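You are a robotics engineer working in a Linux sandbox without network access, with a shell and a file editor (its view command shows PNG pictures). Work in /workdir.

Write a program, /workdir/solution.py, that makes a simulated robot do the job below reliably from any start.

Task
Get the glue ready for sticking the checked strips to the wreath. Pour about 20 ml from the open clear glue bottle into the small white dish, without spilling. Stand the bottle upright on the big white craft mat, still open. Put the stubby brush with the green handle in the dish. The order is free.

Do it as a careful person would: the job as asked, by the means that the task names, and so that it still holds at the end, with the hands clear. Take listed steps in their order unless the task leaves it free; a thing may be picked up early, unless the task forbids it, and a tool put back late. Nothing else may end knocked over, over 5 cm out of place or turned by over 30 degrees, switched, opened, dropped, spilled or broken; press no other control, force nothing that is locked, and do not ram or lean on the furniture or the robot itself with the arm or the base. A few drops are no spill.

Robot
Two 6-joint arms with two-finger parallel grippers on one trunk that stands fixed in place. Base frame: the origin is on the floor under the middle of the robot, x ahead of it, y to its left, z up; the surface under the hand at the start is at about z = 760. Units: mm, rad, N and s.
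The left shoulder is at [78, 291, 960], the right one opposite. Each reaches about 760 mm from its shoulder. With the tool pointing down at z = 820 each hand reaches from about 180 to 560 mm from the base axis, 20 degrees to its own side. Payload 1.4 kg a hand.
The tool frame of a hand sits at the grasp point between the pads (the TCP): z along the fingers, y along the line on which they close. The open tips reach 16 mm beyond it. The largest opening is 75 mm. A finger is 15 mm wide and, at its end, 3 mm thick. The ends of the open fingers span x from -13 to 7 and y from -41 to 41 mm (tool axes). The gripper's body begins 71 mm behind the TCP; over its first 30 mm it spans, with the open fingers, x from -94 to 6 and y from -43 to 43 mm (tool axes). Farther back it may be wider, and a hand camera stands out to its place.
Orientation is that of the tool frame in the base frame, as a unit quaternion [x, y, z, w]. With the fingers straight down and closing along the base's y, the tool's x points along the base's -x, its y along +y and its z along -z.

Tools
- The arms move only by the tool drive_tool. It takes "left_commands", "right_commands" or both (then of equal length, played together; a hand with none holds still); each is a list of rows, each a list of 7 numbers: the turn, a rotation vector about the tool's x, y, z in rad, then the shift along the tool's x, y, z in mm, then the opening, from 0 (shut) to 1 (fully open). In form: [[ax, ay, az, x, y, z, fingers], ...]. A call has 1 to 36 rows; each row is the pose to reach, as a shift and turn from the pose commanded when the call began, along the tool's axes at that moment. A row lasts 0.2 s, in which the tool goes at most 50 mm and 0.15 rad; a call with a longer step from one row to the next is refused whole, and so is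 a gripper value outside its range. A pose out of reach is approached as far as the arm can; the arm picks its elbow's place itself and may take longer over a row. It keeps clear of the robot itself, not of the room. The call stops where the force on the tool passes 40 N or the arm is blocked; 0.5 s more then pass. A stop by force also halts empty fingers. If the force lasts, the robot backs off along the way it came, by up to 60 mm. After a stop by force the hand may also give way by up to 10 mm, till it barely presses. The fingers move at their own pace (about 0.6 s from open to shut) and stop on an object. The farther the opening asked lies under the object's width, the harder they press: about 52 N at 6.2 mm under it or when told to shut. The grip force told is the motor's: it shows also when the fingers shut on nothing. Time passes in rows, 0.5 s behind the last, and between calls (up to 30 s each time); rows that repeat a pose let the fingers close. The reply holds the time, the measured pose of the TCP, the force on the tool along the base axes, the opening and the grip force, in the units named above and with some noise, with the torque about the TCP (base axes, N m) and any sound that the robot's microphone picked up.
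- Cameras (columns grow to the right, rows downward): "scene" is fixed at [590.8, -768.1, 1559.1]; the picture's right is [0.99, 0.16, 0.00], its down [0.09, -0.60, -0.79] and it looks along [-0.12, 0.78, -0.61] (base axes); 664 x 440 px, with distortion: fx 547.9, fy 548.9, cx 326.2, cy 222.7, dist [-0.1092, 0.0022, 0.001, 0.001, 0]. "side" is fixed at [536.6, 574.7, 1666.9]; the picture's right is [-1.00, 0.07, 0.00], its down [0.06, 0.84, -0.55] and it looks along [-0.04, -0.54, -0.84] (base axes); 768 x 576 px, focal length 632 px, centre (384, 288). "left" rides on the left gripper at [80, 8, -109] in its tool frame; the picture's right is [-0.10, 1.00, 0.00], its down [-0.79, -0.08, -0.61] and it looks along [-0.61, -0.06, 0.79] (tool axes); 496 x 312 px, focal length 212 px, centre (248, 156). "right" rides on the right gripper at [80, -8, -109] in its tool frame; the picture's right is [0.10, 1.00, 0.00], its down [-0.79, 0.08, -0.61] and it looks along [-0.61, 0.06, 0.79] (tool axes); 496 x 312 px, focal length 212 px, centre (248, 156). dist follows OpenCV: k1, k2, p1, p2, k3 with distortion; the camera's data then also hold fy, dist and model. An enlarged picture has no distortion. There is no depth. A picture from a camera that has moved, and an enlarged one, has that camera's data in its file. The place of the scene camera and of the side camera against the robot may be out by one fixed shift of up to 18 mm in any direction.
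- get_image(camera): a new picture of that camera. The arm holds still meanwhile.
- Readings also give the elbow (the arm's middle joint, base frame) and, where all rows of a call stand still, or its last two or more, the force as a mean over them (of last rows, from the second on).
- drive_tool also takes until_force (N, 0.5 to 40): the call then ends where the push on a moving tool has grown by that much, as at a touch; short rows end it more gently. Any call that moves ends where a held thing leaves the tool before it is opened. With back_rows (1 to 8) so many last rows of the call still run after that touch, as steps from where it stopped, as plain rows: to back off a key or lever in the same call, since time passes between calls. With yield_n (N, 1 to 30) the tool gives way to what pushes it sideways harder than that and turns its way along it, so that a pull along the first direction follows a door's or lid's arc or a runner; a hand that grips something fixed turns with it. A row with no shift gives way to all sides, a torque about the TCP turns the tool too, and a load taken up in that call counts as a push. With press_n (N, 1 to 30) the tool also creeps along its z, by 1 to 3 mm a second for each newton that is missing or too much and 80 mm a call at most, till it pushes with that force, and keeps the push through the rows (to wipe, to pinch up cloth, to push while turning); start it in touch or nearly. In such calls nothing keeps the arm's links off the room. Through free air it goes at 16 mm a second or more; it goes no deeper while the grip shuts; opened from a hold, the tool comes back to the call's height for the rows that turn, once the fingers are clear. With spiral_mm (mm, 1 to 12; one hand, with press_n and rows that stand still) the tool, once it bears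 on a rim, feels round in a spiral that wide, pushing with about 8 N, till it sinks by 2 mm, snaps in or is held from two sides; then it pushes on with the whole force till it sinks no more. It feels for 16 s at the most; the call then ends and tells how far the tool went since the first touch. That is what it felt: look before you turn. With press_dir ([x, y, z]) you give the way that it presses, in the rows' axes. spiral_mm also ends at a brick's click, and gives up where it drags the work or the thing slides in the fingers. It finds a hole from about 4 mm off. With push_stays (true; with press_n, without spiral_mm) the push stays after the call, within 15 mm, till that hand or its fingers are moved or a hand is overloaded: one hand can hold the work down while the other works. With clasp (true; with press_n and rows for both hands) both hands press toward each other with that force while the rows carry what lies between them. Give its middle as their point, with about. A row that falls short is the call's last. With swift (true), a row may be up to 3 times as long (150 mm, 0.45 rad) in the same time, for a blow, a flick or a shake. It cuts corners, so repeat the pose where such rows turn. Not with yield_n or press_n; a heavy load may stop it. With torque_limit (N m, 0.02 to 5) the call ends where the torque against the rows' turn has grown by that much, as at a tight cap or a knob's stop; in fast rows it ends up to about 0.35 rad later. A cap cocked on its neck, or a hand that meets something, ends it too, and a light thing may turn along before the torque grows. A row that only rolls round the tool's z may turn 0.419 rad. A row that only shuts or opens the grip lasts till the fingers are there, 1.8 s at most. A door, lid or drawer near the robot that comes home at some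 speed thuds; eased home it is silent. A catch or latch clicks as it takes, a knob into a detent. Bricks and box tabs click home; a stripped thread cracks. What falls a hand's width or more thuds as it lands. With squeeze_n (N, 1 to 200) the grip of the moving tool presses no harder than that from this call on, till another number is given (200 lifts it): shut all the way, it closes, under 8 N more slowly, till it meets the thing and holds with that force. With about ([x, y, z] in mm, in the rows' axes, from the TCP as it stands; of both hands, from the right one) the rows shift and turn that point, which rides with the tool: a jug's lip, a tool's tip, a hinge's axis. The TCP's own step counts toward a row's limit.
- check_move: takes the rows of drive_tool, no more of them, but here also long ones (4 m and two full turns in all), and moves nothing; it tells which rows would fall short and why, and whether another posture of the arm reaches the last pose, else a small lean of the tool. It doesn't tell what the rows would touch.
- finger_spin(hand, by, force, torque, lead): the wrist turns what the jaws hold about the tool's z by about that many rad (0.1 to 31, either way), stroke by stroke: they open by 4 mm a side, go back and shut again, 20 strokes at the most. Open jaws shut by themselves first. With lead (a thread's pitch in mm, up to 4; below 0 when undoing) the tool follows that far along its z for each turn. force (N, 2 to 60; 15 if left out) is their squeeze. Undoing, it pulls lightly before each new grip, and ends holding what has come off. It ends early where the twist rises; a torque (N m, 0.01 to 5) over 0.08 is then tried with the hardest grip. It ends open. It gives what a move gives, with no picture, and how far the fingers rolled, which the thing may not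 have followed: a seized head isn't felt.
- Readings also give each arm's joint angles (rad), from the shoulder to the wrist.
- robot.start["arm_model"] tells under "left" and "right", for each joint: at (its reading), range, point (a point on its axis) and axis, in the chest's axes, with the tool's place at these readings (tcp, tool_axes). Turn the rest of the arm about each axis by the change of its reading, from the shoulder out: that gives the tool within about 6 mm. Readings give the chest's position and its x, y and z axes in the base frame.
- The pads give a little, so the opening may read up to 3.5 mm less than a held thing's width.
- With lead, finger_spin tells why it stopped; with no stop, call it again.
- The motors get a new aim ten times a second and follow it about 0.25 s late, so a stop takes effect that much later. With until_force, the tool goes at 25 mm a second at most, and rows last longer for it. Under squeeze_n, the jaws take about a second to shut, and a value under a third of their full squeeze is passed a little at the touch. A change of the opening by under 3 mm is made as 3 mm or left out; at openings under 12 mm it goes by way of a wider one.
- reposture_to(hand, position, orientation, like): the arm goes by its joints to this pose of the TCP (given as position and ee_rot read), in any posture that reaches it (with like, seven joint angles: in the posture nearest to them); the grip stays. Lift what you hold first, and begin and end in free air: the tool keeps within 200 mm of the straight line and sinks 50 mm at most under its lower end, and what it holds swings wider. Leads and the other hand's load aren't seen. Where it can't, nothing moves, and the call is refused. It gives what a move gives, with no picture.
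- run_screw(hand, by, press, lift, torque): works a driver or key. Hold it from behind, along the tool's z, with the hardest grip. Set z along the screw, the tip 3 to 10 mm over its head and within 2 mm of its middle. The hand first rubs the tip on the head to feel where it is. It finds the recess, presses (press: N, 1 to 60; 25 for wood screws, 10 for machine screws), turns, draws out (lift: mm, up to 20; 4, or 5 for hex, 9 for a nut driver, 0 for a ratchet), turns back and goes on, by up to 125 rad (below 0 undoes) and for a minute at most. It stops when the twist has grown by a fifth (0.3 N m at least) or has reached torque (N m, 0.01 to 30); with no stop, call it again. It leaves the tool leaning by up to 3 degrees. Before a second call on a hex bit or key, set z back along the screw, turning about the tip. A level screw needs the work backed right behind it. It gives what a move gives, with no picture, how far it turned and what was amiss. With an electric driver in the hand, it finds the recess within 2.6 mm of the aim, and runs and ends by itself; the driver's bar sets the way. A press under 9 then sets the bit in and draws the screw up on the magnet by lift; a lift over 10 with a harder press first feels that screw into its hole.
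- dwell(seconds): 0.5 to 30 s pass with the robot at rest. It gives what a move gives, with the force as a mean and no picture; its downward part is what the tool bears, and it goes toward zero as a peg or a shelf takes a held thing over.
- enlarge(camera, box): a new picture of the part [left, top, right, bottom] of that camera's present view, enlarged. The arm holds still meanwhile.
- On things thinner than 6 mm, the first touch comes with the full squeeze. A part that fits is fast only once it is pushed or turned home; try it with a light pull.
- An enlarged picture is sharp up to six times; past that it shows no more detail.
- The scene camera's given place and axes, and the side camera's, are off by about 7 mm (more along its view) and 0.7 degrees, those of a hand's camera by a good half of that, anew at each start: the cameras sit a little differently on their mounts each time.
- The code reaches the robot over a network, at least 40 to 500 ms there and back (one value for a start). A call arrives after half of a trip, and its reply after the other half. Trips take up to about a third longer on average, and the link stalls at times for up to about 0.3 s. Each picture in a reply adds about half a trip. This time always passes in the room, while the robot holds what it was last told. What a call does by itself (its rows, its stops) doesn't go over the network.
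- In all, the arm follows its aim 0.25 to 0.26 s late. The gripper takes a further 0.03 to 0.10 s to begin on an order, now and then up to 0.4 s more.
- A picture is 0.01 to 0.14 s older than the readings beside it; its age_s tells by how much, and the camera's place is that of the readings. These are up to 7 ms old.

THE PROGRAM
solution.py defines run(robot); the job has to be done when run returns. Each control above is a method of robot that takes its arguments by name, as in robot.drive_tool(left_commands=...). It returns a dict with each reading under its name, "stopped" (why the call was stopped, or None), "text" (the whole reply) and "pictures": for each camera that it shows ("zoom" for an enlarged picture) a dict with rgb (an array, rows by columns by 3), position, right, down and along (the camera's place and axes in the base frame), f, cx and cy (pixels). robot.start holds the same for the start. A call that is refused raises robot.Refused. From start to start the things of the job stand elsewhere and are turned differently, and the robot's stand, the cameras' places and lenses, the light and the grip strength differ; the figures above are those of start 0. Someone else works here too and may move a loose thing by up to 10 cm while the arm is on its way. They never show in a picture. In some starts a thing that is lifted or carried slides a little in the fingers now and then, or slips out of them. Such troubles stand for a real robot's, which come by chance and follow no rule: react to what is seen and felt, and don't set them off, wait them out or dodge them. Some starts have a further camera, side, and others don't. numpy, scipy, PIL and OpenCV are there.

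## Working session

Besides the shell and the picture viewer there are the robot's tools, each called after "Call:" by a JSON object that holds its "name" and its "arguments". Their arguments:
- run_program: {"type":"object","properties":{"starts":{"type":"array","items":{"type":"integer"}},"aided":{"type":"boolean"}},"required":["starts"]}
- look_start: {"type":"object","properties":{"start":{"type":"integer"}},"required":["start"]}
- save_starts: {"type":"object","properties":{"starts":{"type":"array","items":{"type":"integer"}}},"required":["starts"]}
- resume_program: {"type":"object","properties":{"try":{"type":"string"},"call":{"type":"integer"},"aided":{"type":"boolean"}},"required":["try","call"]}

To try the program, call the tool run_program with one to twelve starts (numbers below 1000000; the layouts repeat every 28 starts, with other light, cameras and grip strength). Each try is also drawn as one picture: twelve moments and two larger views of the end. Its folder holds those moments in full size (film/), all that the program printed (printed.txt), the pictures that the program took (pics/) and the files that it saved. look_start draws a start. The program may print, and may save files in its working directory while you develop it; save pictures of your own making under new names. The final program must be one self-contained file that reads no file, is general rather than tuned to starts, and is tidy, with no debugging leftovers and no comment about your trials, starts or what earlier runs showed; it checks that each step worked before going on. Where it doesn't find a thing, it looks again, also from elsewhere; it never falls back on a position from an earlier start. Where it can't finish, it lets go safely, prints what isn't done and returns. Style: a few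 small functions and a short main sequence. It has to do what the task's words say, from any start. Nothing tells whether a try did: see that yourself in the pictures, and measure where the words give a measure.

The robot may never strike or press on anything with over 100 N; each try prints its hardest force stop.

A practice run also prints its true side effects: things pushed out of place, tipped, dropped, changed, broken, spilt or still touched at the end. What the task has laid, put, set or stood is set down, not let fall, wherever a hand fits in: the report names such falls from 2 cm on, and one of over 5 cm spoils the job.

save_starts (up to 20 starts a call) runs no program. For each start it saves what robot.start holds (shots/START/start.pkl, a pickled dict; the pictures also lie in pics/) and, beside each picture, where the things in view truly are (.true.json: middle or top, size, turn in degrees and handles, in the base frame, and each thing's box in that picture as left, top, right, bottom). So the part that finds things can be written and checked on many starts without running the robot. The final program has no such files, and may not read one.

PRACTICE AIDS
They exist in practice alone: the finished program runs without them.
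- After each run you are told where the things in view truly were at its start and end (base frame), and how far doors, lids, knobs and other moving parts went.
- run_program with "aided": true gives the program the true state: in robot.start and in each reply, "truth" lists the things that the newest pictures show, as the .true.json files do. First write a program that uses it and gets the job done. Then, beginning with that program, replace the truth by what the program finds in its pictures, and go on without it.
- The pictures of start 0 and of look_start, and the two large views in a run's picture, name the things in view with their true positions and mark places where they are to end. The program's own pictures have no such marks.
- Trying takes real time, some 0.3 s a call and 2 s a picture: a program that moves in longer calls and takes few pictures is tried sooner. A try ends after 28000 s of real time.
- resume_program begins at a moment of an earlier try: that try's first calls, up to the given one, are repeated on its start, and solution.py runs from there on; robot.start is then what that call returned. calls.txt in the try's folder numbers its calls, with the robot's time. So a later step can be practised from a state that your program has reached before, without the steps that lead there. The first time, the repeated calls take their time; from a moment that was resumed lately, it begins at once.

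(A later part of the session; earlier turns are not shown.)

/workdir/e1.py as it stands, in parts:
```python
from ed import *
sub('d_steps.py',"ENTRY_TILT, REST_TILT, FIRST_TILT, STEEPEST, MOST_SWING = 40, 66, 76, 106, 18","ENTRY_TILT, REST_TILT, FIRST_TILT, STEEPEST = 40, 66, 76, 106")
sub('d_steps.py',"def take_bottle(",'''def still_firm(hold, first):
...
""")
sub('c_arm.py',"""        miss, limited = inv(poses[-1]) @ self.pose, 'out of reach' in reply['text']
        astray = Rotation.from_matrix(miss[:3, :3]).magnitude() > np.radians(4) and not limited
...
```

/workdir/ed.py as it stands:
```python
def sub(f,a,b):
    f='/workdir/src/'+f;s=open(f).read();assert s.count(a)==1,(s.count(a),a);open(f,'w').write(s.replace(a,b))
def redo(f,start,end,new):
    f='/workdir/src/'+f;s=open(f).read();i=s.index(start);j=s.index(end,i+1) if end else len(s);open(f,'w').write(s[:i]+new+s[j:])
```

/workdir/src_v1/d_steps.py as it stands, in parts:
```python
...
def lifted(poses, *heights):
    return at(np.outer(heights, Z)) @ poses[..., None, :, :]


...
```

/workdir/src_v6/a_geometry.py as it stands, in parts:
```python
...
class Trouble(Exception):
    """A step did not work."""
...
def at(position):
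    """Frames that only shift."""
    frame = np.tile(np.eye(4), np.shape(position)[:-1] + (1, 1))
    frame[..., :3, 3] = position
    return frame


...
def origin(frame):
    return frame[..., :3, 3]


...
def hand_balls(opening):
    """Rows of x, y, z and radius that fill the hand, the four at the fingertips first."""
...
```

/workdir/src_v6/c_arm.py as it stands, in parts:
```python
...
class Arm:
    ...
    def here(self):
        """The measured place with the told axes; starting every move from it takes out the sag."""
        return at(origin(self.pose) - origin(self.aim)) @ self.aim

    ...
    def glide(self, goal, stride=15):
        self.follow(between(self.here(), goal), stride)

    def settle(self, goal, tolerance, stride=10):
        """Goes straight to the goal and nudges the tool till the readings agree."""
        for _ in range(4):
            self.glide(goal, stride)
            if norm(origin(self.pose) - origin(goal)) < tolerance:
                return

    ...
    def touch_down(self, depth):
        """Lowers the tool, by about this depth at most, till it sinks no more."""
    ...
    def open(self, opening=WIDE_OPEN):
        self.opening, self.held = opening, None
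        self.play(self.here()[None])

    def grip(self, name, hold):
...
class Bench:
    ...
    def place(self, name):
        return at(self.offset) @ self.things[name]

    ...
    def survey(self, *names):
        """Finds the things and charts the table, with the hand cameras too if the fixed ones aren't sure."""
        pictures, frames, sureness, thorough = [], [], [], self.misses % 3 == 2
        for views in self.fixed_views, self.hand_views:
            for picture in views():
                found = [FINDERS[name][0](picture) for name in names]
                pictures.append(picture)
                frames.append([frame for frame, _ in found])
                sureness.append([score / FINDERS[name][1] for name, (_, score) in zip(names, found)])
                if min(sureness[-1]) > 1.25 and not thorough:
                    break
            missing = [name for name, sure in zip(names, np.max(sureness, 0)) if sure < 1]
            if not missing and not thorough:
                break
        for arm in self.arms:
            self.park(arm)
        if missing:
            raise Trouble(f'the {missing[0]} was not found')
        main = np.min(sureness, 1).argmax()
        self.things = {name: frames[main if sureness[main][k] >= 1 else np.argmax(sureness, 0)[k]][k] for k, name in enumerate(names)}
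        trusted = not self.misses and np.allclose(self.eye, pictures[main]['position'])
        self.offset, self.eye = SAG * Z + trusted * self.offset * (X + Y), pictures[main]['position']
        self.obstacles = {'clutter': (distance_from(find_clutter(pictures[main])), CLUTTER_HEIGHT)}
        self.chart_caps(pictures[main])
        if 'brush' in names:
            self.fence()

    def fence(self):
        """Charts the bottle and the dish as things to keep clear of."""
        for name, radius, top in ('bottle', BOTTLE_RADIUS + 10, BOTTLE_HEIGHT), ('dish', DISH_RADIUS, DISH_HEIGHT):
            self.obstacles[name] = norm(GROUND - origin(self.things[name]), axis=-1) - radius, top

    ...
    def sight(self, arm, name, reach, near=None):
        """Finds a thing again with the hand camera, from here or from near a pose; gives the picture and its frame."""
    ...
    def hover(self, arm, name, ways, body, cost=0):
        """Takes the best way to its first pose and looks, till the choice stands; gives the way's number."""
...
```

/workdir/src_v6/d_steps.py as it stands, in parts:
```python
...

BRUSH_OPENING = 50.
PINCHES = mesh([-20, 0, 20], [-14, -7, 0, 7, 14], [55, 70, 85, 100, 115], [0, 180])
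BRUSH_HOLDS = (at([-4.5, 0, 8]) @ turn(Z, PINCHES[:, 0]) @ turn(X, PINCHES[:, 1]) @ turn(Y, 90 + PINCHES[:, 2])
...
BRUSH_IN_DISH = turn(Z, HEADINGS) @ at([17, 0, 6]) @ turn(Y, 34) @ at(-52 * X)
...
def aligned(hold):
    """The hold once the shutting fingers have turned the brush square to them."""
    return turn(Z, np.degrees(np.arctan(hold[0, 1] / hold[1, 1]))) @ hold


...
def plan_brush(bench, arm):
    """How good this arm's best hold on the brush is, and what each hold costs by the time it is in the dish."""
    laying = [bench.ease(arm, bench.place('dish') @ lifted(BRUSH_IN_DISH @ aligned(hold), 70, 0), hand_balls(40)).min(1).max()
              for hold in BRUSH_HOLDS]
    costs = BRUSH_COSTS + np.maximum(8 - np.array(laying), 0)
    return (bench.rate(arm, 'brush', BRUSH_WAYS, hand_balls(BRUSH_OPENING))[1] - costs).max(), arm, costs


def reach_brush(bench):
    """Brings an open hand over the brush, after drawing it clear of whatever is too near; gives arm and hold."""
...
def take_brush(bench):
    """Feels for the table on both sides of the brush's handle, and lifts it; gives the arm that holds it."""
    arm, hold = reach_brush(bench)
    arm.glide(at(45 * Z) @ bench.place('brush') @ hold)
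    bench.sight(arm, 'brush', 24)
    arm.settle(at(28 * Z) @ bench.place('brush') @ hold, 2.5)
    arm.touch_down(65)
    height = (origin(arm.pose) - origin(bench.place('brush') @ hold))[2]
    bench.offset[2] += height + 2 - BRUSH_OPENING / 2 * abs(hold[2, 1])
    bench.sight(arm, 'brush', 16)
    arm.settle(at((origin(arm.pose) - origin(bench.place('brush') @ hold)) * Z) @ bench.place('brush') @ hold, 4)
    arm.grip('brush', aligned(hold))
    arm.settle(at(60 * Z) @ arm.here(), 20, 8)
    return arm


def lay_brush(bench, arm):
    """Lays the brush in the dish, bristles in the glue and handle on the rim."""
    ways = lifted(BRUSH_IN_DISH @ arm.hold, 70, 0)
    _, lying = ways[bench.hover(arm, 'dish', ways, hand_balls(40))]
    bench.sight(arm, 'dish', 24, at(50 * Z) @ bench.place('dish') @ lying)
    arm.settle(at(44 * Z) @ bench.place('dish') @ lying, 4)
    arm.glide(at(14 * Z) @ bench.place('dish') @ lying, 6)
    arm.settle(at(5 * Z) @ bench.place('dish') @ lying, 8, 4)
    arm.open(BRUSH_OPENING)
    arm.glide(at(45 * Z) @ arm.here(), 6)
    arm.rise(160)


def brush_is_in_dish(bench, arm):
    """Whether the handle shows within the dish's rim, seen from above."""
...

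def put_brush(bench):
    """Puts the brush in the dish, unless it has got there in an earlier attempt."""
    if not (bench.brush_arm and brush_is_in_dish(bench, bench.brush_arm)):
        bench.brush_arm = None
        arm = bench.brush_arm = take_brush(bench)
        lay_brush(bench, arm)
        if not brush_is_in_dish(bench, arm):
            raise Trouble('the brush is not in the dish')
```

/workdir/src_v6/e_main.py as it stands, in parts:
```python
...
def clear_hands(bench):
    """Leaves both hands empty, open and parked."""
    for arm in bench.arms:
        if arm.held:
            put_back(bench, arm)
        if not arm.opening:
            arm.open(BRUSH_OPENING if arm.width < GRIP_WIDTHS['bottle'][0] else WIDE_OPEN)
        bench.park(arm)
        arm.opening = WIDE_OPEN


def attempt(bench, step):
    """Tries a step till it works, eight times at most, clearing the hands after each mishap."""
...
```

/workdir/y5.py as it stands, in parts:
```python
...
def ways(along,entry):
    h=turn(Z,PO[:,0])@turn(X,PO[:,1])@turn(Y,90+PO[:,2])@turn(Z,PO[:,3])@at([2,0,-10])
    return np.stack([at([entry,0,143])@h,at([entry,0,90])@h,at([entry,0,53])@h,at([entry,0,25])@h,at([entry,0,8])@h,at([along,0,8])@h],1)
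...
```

```bash
cd /workdir && grep -n "find_brush" runs/028_start34/log.txt | head -3; awk '/find_brush/{f=1} f' runs/028_start34/log.txt | head -70 | cut -c1-220; echo ------; awk '/find_brush/{f=1} f' runs/028_start33/log.txt | head -60 | cut -c1-220
```

```text
167:> find_brush 0.87 [289. -167.3 760.] yaw143
173:> find_brush 0.91 [308.9 -135.2 766.] yaw151
178:> find_brush 0.92 [304.4 -202.1 766.] yaw159
> find_brush 0.87 [289. -167.3 760.] yaw143
> locate dish 1.13 [382. 76. 760.] yaw0
> locate bottle 0.84 [622. -184. 760.] yaw0
71 t225 r 22r [265 -466 963] F [-4 2 -2] w 49.5 err [-3 0 1] 0.5d
72 t230 r 21r [313 -142 922] F [1 1 1] w 49.5 err [5 1 4] 1.0d
73 get_image right
> find_brush 0.91 [308.9 -135.2 766.] yaw151
> offset [19.9 32. 6.] view 1.00
> hover brush right 74 [0 0 85 0] ease [12.2 12.2 11.1]
74 t233 r 7r [313 -138 829] F [-4 -2 1] w 49.5 err [-3 0 1] 0.5d
75 get_image right brush[284 -212 767]/160/1
> find_brush 0.92 [304.4 -202.1 766.] yaw159
put_brush: the brush is not where it was seen
76 t236 r 10r [312 -140 932] F [0 -1 -4] w 49.5 err [0 -2 -8] 0.6d
77 t241 r 23r [242 -473 962] F [3 -3 2] w 49.5 err [2 2 3] 0.6d
78 t247 r 22r [-13 -514 977] F [2 0 -1] w 49.5 err [-1 -3 0] 0.4d
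79 get_image scene brush[284 -214 767]/160/0
> find_brush 0.87 [283.2 -237.4 760.] yaw150
> locate dish 1.13 [382. 76. 760.] yaw0
> locate bottle 0.85 [622. -184. 760.] yaw0
80 t254 r 15r [253 -235 922] F [0 -1 2] w 49.5 err [-1 3 3] 0.4d
81 get_image right
> find_brush 0.94 [314.9 -217.3 766.] yaw161
> offset [31.8 20.1 6.] view 1.00
> hover brush right 77 [0 0 100 180] ease [88.9 38.5 14.5]
82 t258 r 8r [314 -220 828] F [-3 -1 0] w 49.5 err [-2 -3 -1] 0.4d
83 get_image right
> find_brush 0.90 [308.8 -214.5 766.] yaw163
> offset [25.7 23. 6.] view 1.00
84 t260 r 2r [315 -213 815] F [1 0 1] w 49.5 err [6 2 4] 0.4d
85 t261 r 1r [308 -216 809] F [0 0 1] w 49.5 err [-1 -1 -3] 0.4d
86 t262 r 1r [308 -216 809] F [-2 -1 -1] w 49.5 err [-2 -1 -3] 0.4d
87 t262 r 1r [308 -215 810] F [-1 -1 0] w 49.5 err [-1 0 -1] 0.4d
88 t267 r 18r [312 -214 778] F [1 -1 2] w 49.5 press=3 err [4 1 -32] 0.3d
89 t271 r 18r [312 -213 778] F [-1 -1 7] w 49.5 press=3 err [0 0 0] 0.3d
90 get_image right
> find_brush 0.92 [305.6 -213.3 762.4] yaw161
> offset [22.4 24.1 2.4] view 1.00
91 t273 r 1r [311 -213 779] F [4 -1 5] w 49.5 err [5 1 1] 1.2d
92 t274 r 1r [311 -213 779] F [4 0 5] w 49.5 err [4 1 1] 2.0d
93 t274 r 1r [310 -213 778] F [4 1 8] w 49.5 err [4 1 1] 2.6d
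94 t275 r 1r [310 -212 779] F [5 -1 6] w 49.5 err [4 1 1] 3.6d
95 t280 r 12r [306 -215 778] F [0 -1 6] w 28.5 press=3 squee=5 err [-4 -3 -1] 2.9d
96 t283 r 8r [289 -220 828] F [-2 0 -3] w 29.2 err [-17 -5 -11] 0.9d
97 t284 r 3r [308 -213 842] F [-3 -2 0] w 28.5 err [2 2 3] 0.5d
98 t288 r 13r [435 -76 891] F [-1 -1 0] w 28.1 err [-1 -1 2] 0.5d
99 t291 r 13r [485 57 884] F [-9 -6 -1] w 28.1 err [4 0 2] 0.9d
100 get_image right brush[484 37 836]/-106/60
> locate dish 1.18 [397.8 102.1 768.9] lean[-3. -1.9] yaw-0
> offset [14.3 25.2 8.8] view 1.00
> hover dish right 35 ease [79.5 9.7]
101 t293 r 3r [471 73 868] F [-5 -3 0] w 28.1 err [-2 0 0] 0.5d
102 get_image right brush[470 53 820]/-105/60
> locate dish 1.17 [397.4 101.6 770.1] lean[-3.2 -1.9] yaw-0
> offset [13.8 24.7 10.] view 1.00
103 t296 r 9r [400 116 854] F [6 4 0] w 28.1 err [2 -2 -10] 0.6d
104 t298 r 2r [397 117 859] F [1 0 -2] w 28.1 err [-1 -1 -5] 0.8d
105 t299 r 1r [397 119 865] F [0 -1 -3] w 28.1 err [-1 1 1] 0.8d
106 t300 r 6r [400 122 851] F [-2 -3 2] w 28.1 err [2 4 17] 0.7d
107 t303 r 7r [402 127 839] F [-1 0 3] w 28.5 err [4 9 14] 3.3d
108 t304 r 5r [396 117 819] F [2 2 3] w 28.5 err [-2 -1 -6] 2.4d
109 t305 r 1r [397 116 818] F [-1 -1 2] w 50.3 err [1 -1 -1] 2.3d
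110 t308 r 8r [390 106 842] F [0 0 -3] w 50.3 err [-7 -10 -22] 1.2d
111 t310 r 7r [391 108 918] F [4 4 -1] w 50.3 err [1 1 -2] 1.0d
112 t313 r 9r [358 60 935] F [-1 -3 1] w 50.3 err [2 -1 14] 0.7d
113 get_image right dish[336 108 775]/63/0 brush[398 97 767]/-96/0
> locate dish 0.50 [355.3 131.6 757.8] lean[0.9 -0.7] yaw0
114 t314 r 2r [310 46 933] F [6 6 1] w 50.3 err [-1 0 -8] 0.3d
115 get_image right
> locate dish 0.60 [357.4 138.9 750.] lean[-3.2 3.5] yaw0
------
> find_brush 0.83 [257.3 9.4 760.] yaw-77
> locate dish 1.17 [274. 120. 760.] yaw0
> locate bottle 0.63 [566. -44. 760.] yaw0
61 t178 l 16r [317 424 960] F [-4 -2 -2] w 49.9 err [-1 -5 1] 0.6d
62 t182 l 16r [258 19 919] F [-2 2 0] w 49.9 err [3 2 0] 0.6d
63 get_image left
> find_brush 0.95 [272.4 -49.6 766.] yaw-76
> offset [0. 0. 6.] view 1.00
> hover brush left 74 [0 0 85 0] ease [51.6 57.9 24.4]
64 t185 l 8r [270 -42 829] F [-2 5 0] w 49.9 err [0 0 1] 0.4d
65 get_image left brush[214 -38 767]/-91/0
> find_brush 0.98 [205.5 -46. 766.] yaw-90
put_brush: the brush is not where it was seen
66 t188 l 10r [270 -42 930] F [0 -1 -2] w 49.9 err [-1 0 -10] 1.1d
67 t192 l 16r [347 432 978] F [0 -1 0] w 49.9 err [1 -3 4] 0.7d
68 t196 l 16r [-13 514 983] F [0 2 2] w 49.9 err [-1 3 5] 0.5d
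69 get_image scene brush[190 -41 767]/-98/0
> find_brush 0.87 [179.6 -4.2 760.] yaw-100
> locate dish 1.17 [274. 120. 760.] yaw0
> locate bottle 0.64 [566. -44. 760.] yaw0
70 t203 r 17r [338 -428 972] F [-5 4 -3] w 0.0 err [-2 -1 0] 0.4d
71 t207 r 17r [225 -16 920] F [-4 -4 -2] w 0.0 err [3 0 1] 0.7d
72 get_image right
> find_brush 0.78 [189.7 -39.1 766.] yaw-96
> offset [10.1 -34.9 6.] view 0.67
> hover brush right 148 [-10. 270. 25. 90.] ease [18.3 22.8 12.1 26.1]
73 t210 r 6r [205 -26 844] F [0 1 2] w 0.0 err [2 5 4] 0.9d
74 get_image right
> find_brush 1.01 [192.6 -35.6 766.] yaw-98
> offset [13.1 -31.3 6.] view 1.00
75 t212 r 3r [196 -27 819] F [2 0 2] w 0.0 err [0 -1 0] 1.0d
76 t216 r 18r [196 -26 796] F [0 -2 5] w 0.0 press=3 err [0 0 -23] 1.0d
77 t220 r 18r [195 -26 796] F [1 0 7] w 0.0 press=3 err [0 0 0] 1.0d
78 t224 r 17r [260 -39 795] F [-5 -3 6] w 0.0 press=3 err [-14 -2 0] 2.6d
79 t226 r 5r [268 -40 831] F [-1 1 -2] w 0.0 err [8 -2 -19] 0.8d
> draw_brush_clear 
80 t228 r 10r [270 -40 927] F [1 0 -2] w 0.0 right LIMIT: row 10 (row 10: joint 4 at its end (1 is at the shoulder); short by 12.0 mm and 0.0 rad) err [2 0 -13] 0.8d
81 t232 r 17r [333 -449 968] F [3 -1 1] w 0.0 err [3 -2 2] 0.5d
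82 t236 r 17r [-13 -509 978] F [0 -3 2] w 0.0 err [-1 1 1] 1.0d
83 get_image scene brush[257 -55 767]/-99/0
> find_brush 0.87 [245.6 -16.4 760.] yaw-100
> locate dish 1.17 [274. 120. 760.] yaw0
> locate bottle 0.63 [566. -44. 760.] yaw0
84 t244 l 18r [342 425 967] F [0 0 -1] w 49.9 err [-3 -4 -2] 0.7d
85 t248 l 18r [261 -39 921] F [0 0 -1] w 49.9 err [1 2 2] 0.5d
86 get_image left
> find_brush 0.96 [257.4 -75.7 766.] yaw-100
> offset [13.1 -31.3 6.] view 1.00
> hover brush left 74 [0 0 85 0] ease [43.9 43.1 18.5]
87 t251 l 7r [262 -70 832] F [1 1 2] w 49.9 err [4 -2 3] 0.9d
88 get_image left
> find_brush 0.97 [252.7 -67.8 766.] yaw-102
> offset [8.4 -23.4 6.] view 1.00
89 t252 l 3r [253 -59 806] F [1 -3 2] w 49.9 err [-1 1 -5] 0.6d
90 t253 l 1r [254 -59 809] F [-1 3 -1] w 49.9 err [-1 2 -3] 0.7d
91 t254 l 1r [254 -61 812] F [0 3 -1] w 49.9 err [0 -1 0] 0.6d
92 t258 l 18r [256 -65 791] F [0 -1 5] w 49.9 press=3 err [1 -4 -22] 0.8d
93 t263 l 18r [256 -65 790] F [0 -1 6] w 49.9 press=3 err [0 0 0] 0.8d
94 get_image left brush[257 -55 767]/-99/1
> find_brush 0.91 [252.2 -56.1 774.6] yaw-99
```

```bash
cd /workdir && cat > e.py <<'EOF'
from ed import *
sub('d_steps.py', "BRUSH_OPENING = 50.\n", "BRUSH_OPENING, AJAR = 64., 50.\n")
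sub('d_steps.py', """    arm.grip('brush', aligned(hold))
""", """    arm.opening = AJAR
    arm.touch_down(25)
    arm.grip('brush', aligned(hold))
""")
sub('d_steps.py', """    ways = lifted(BRUSH_IN_DISH @ arm.hold, 70, 0)
    _, lying = ways[bench.hover(arm, 'dish', ways, hand_balls(40))]
    bench.sight(arm, 'dish', 24, at(50 * Z) @ bench.place('dish') @ lying)
    arm.settle(at(44 * Z) @ bench.place('dish') @ lying, 4)
""", """    ways = lifted(BRUSH_IN_DISH @ arm.hold, 75, 0)
    _, lying = ways[bench.hover(arm, 'dish', ways, hand_balls(40))]
    bench.sight(arm, 'dish', 24, at(68 * Z) @ bench.place('dish') @ lying)
    arm.glide(at(68 * Z) @ bench.place('dish') @ lying)
    arm.settle(at(44 * Z) @ bench.place('dish') @ lying, 4)
""")
sub('d_steps.py', "lifted(BRUSH_IN_DISH @ aligned(hold), 70, 0)", "lifted(BRUSH_IN_DISH @ aligned(hold), 75, 0)")
sub('d_steps.py', "    arm.open(BRUSH_OPENING)\n", "    arm.open(AJAR)\n")
sub('e_main.py', "arm.open(BRUSH_OPENING if", "arm.open(AJAR if")
redo('d_steps.py', 'def put_brush', None, '''def put_brush(bench):
    """Puts the brush in the dish, unless it has got there in an earlier attempt."""
    if bench.brush_arm:
        bench.survey('dish', 'bottle')
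        if brush_is_in_dish(bench, bench.brush_arm):
            return
    bench.brush_arm = None
    arm = bench.brush_arm = take_brush(bench)
    lay_brush(bench, arm)
    if not brush_is_in_dish(bench, arm):
        raise Trouble('the brush is not in the dish')
''')
sub('c_arm.py', "        if 'brush' in names:\n            self.fence()", "        if 'mat' not in names:\n            self.fence()")
EOF
python e.py && ./mk.sh && python -c "import sol" && awk '/find_brush/{f=1} f' runs/028_start33/log.txt | sed -n 60,100p | cut -c1-200; grep -n "bottle_is_on_mat" -B6 -A3 runs/028_start33/log.txt | cut -c1-160 | tail -20;  grep -n "bottle_is_on_mat" -B6 -A3 runs/028_start34/log.txt | cut -c1-160 | tail -20
```

```text
> find_brush 0.91 [252.2 -56.1 774.6] yaw-99
> offset [7.8 -11.7 14.6] view 1.00
95 t264 l 2r [250 -51 782] F [-1 0 2] w 49.9 err [-4 -2 -9] 0.6d
96 t265 l 1r [252 -46 783] F [0 0 0] w 49.9 err [-1 3 -8] 0.4d
97 t266 l 1r [254 -47 788] F [0 -2 -3] w 49.9 err [0 1 -2] 0.7d
98 t272 l 12r [254 -49 787] F [-1 1 7] w 13.9 press=3 squee=5 err [1 -2 -2] 0.2d
99 t274 l 8r [254 -46 824] F [0 0 -3] w 13.9 err [-1 3 -22] 1.1d
100 t276 l 3r [255 -48 847] F [-2 3 -2] w 13.9 err [0 1 1] 1.2d
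101 t280 l 16r [301 -18 910] F [-7 5 -2] w 13.9 err [3 -3 10] 1.1d
102 t284 l 16r [343 80 893] F [-10 3 -3] w 13.9 err [7 -5 -5] 3.3d
103 get_image left brush[365 97 873]/22/93
> locate dish 1.31 [288.3 85. 761.9] lean[-1.2 0.8] yaw0
> offset [13.7 -34.6 1.9] view 1.00
> hover dish left 3 ease [45.6 8.5]
104 t287 l 13r [358 62 871] F [-1 0 1] w 13.9 err [1 0 5] 3.3d
105 get_image left brush[380 81 849]/23/93
> locate dish 1.40 [287.3 83.9 758.6] lean[-2.5 1.] yaw0
> offset [12. -35.7 -1.5] view 1.00
106 t291 l 10r [257 82 852] F [5 -1 -2] w 13.9 err [-8 7 -4] 0.9d
107 t292 l 2r [267 75 860] F [-4 2 0] w 13.9 err [1 -1 4] 1.1d
108 t293 l 6r [266 74 829] F [-2 1 2] w 13.9 err [0 -2 2] 1.0d
109 t295 l 3r [264 76 818] F [1 1 3] w 13.9 err [-1 0 1] 0.6d
110 t296 l 1r [264 76 817] F [0 0 2] w 49.9 err [-1 0 -1] 0.4d
111 t298 l 8r [262 78 853] F [0 0 -2] w 49.9 err [-2 2 -9] 1.0d
112 t300 l 6r [262 77 920] F [0 0 -3] w 49.9 err [0 -1 0] 1.0d
113 t305 l 21r [285 138 916] F [5 -2 1] w 49.9 err [-1 -3 6] 0.7d
114 get_image left dish[289 101 775]/4/0 brush[286 100 791]/23/91
> locate dish 0.83 [302. 80.6 768.8] lean[-2.6 4.7] yaw0
> offset [12. -35.7 8.7] view 1.00
> brush_is_in_dish True
115 t306 l 3r [284 139 936] F [-1 1 -4] w 49.9 err [-1 2 -4] 1.0d
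116 t311 l 17r [258 451 961] F [4 2 2] w 49.9 err [4 1 3] 0.6d
117 t315 l 17r [-12 512 978] F [-1 3 2] w 49.9 err [0 1 1] 0.3d
118 t316 r 1r [-14 -508 977] F [-1 0 -1] w 50.4 err [0 2 -1] 0.8d
The dish holds about 19.1 ml of glue.
119 get_image scene
zoom tacky glue bottle
120 enlarge side bottle[586 -73 820]/91/0 dish[289 101 775]/4/0 brush[286 100 791]/23/91 mat[734 102 761]/-90/0
zoom tacky glue bottle
121 enlarge scene bottle[586 -73 820]/91/0 dish[289 101 775]/4/0 brush[286 100 791]/23/91 mat[734 102 761]/-90/0
zoom glue dish
127-57 t161 r 22r [323 -604 1000] F [7 -4 3] w 74.6 err [3 2 0] 0.5d
128-58 t166 r 21r [-12 -511 980] F [1 -3 0] w 74.6 err [-1 -1 3] 0.7d
129-59 get_image scene bottle[586 -73 820]/91/0 mat[734 102 761]/-90/0
130-> locate bottle 0.63 [566. -44. 760.] yaw0
131-> locate dish 1.17 [274. 120. 760.] yaw0
132-> find_mat 1.35 [716. 132. 760.] yaw90
133:> bottle_is_on_mat True inside 64
134-60 get_image scene
135-> find_brush 0.83 [257.3 9.4 760.] yaw-77
136-> locate dish 1.17 [274. 120. 760.] yaw0
159-67 t208 r 21r [303 -632 1003] F [1 -1 0] w 74.9 err [-4 -3 -14] 0.9d
160-68 t213 r 20r [-12 -508 980] F [0 -4 2] w 74.9 err [0 2 3] 0.8d
161-69 get_image scene
162-> locate bottle 0.86 [622. -184. 760.] yaw0
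163-> locate dish 1.13 [382. 76. 760.] yaw0
164-> find_mat 1.51 [776. 44. 760.] yaw88
165:> bottle_is_on_mat True inside 69
166-70 get_image scene
167-> find_brush 0.87 [289. -167.3 760.] yaw143
168-> locate dish 1.13 [382. 76. 760.] yaw0
```

```bash
cd /workdir && cat > e.py <<'EOF'
from ed import *
redo('d_steps.py', 'def take_brush', 'def lay_brush', '''def straddle_brush(bench, arm, hold):
    """Feels for the table on both sides of the brush's handle, and centres the fingers on it."""
    arm.glide(at(45 * Z) @ bench.place('brush') @ hold)
    bench.sight(arm, 'brush', 24)
    for _ in range(3):
        arm.settle(at(28 * Z) @ bench.place('brush') @ hold, 2.5)
        arm.touch_down(65)
        height = (origin(arm.pose) - origin(bench.place('brush') @ hold))[2]
        bench.offset[2] += height + 2 - BRUSH_OPENING / 2 * abs(hold[2, 1])
        grasp = bench.sight(arm, 'brush', 16)[1] @ hold
        if abs(origin(inv(grasp) @ arm.pose)[1]) < 11:
            break
    arm.settle(at((origin(arm.pose) - origin(grasp)) * Z) @ grasp, 4)


def take_brush(bench):
    """Lifts the brush by its handle, gently, and gives the arm that holds it."""
    arm, hold = reach_brush(bench)
    straddle_brush(bench, arm, hold)
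    arm.opening = AJAR
    arm.touch_down(25)
    arm.grip('brush', aligned(hold))
    arm.settle(at(60 * Z) @ arm.here(), 20, 8)
    return arm


''')
EOF
python e.py && ./mk.sh && python -c "import sol"
```

```text
(no output)
```

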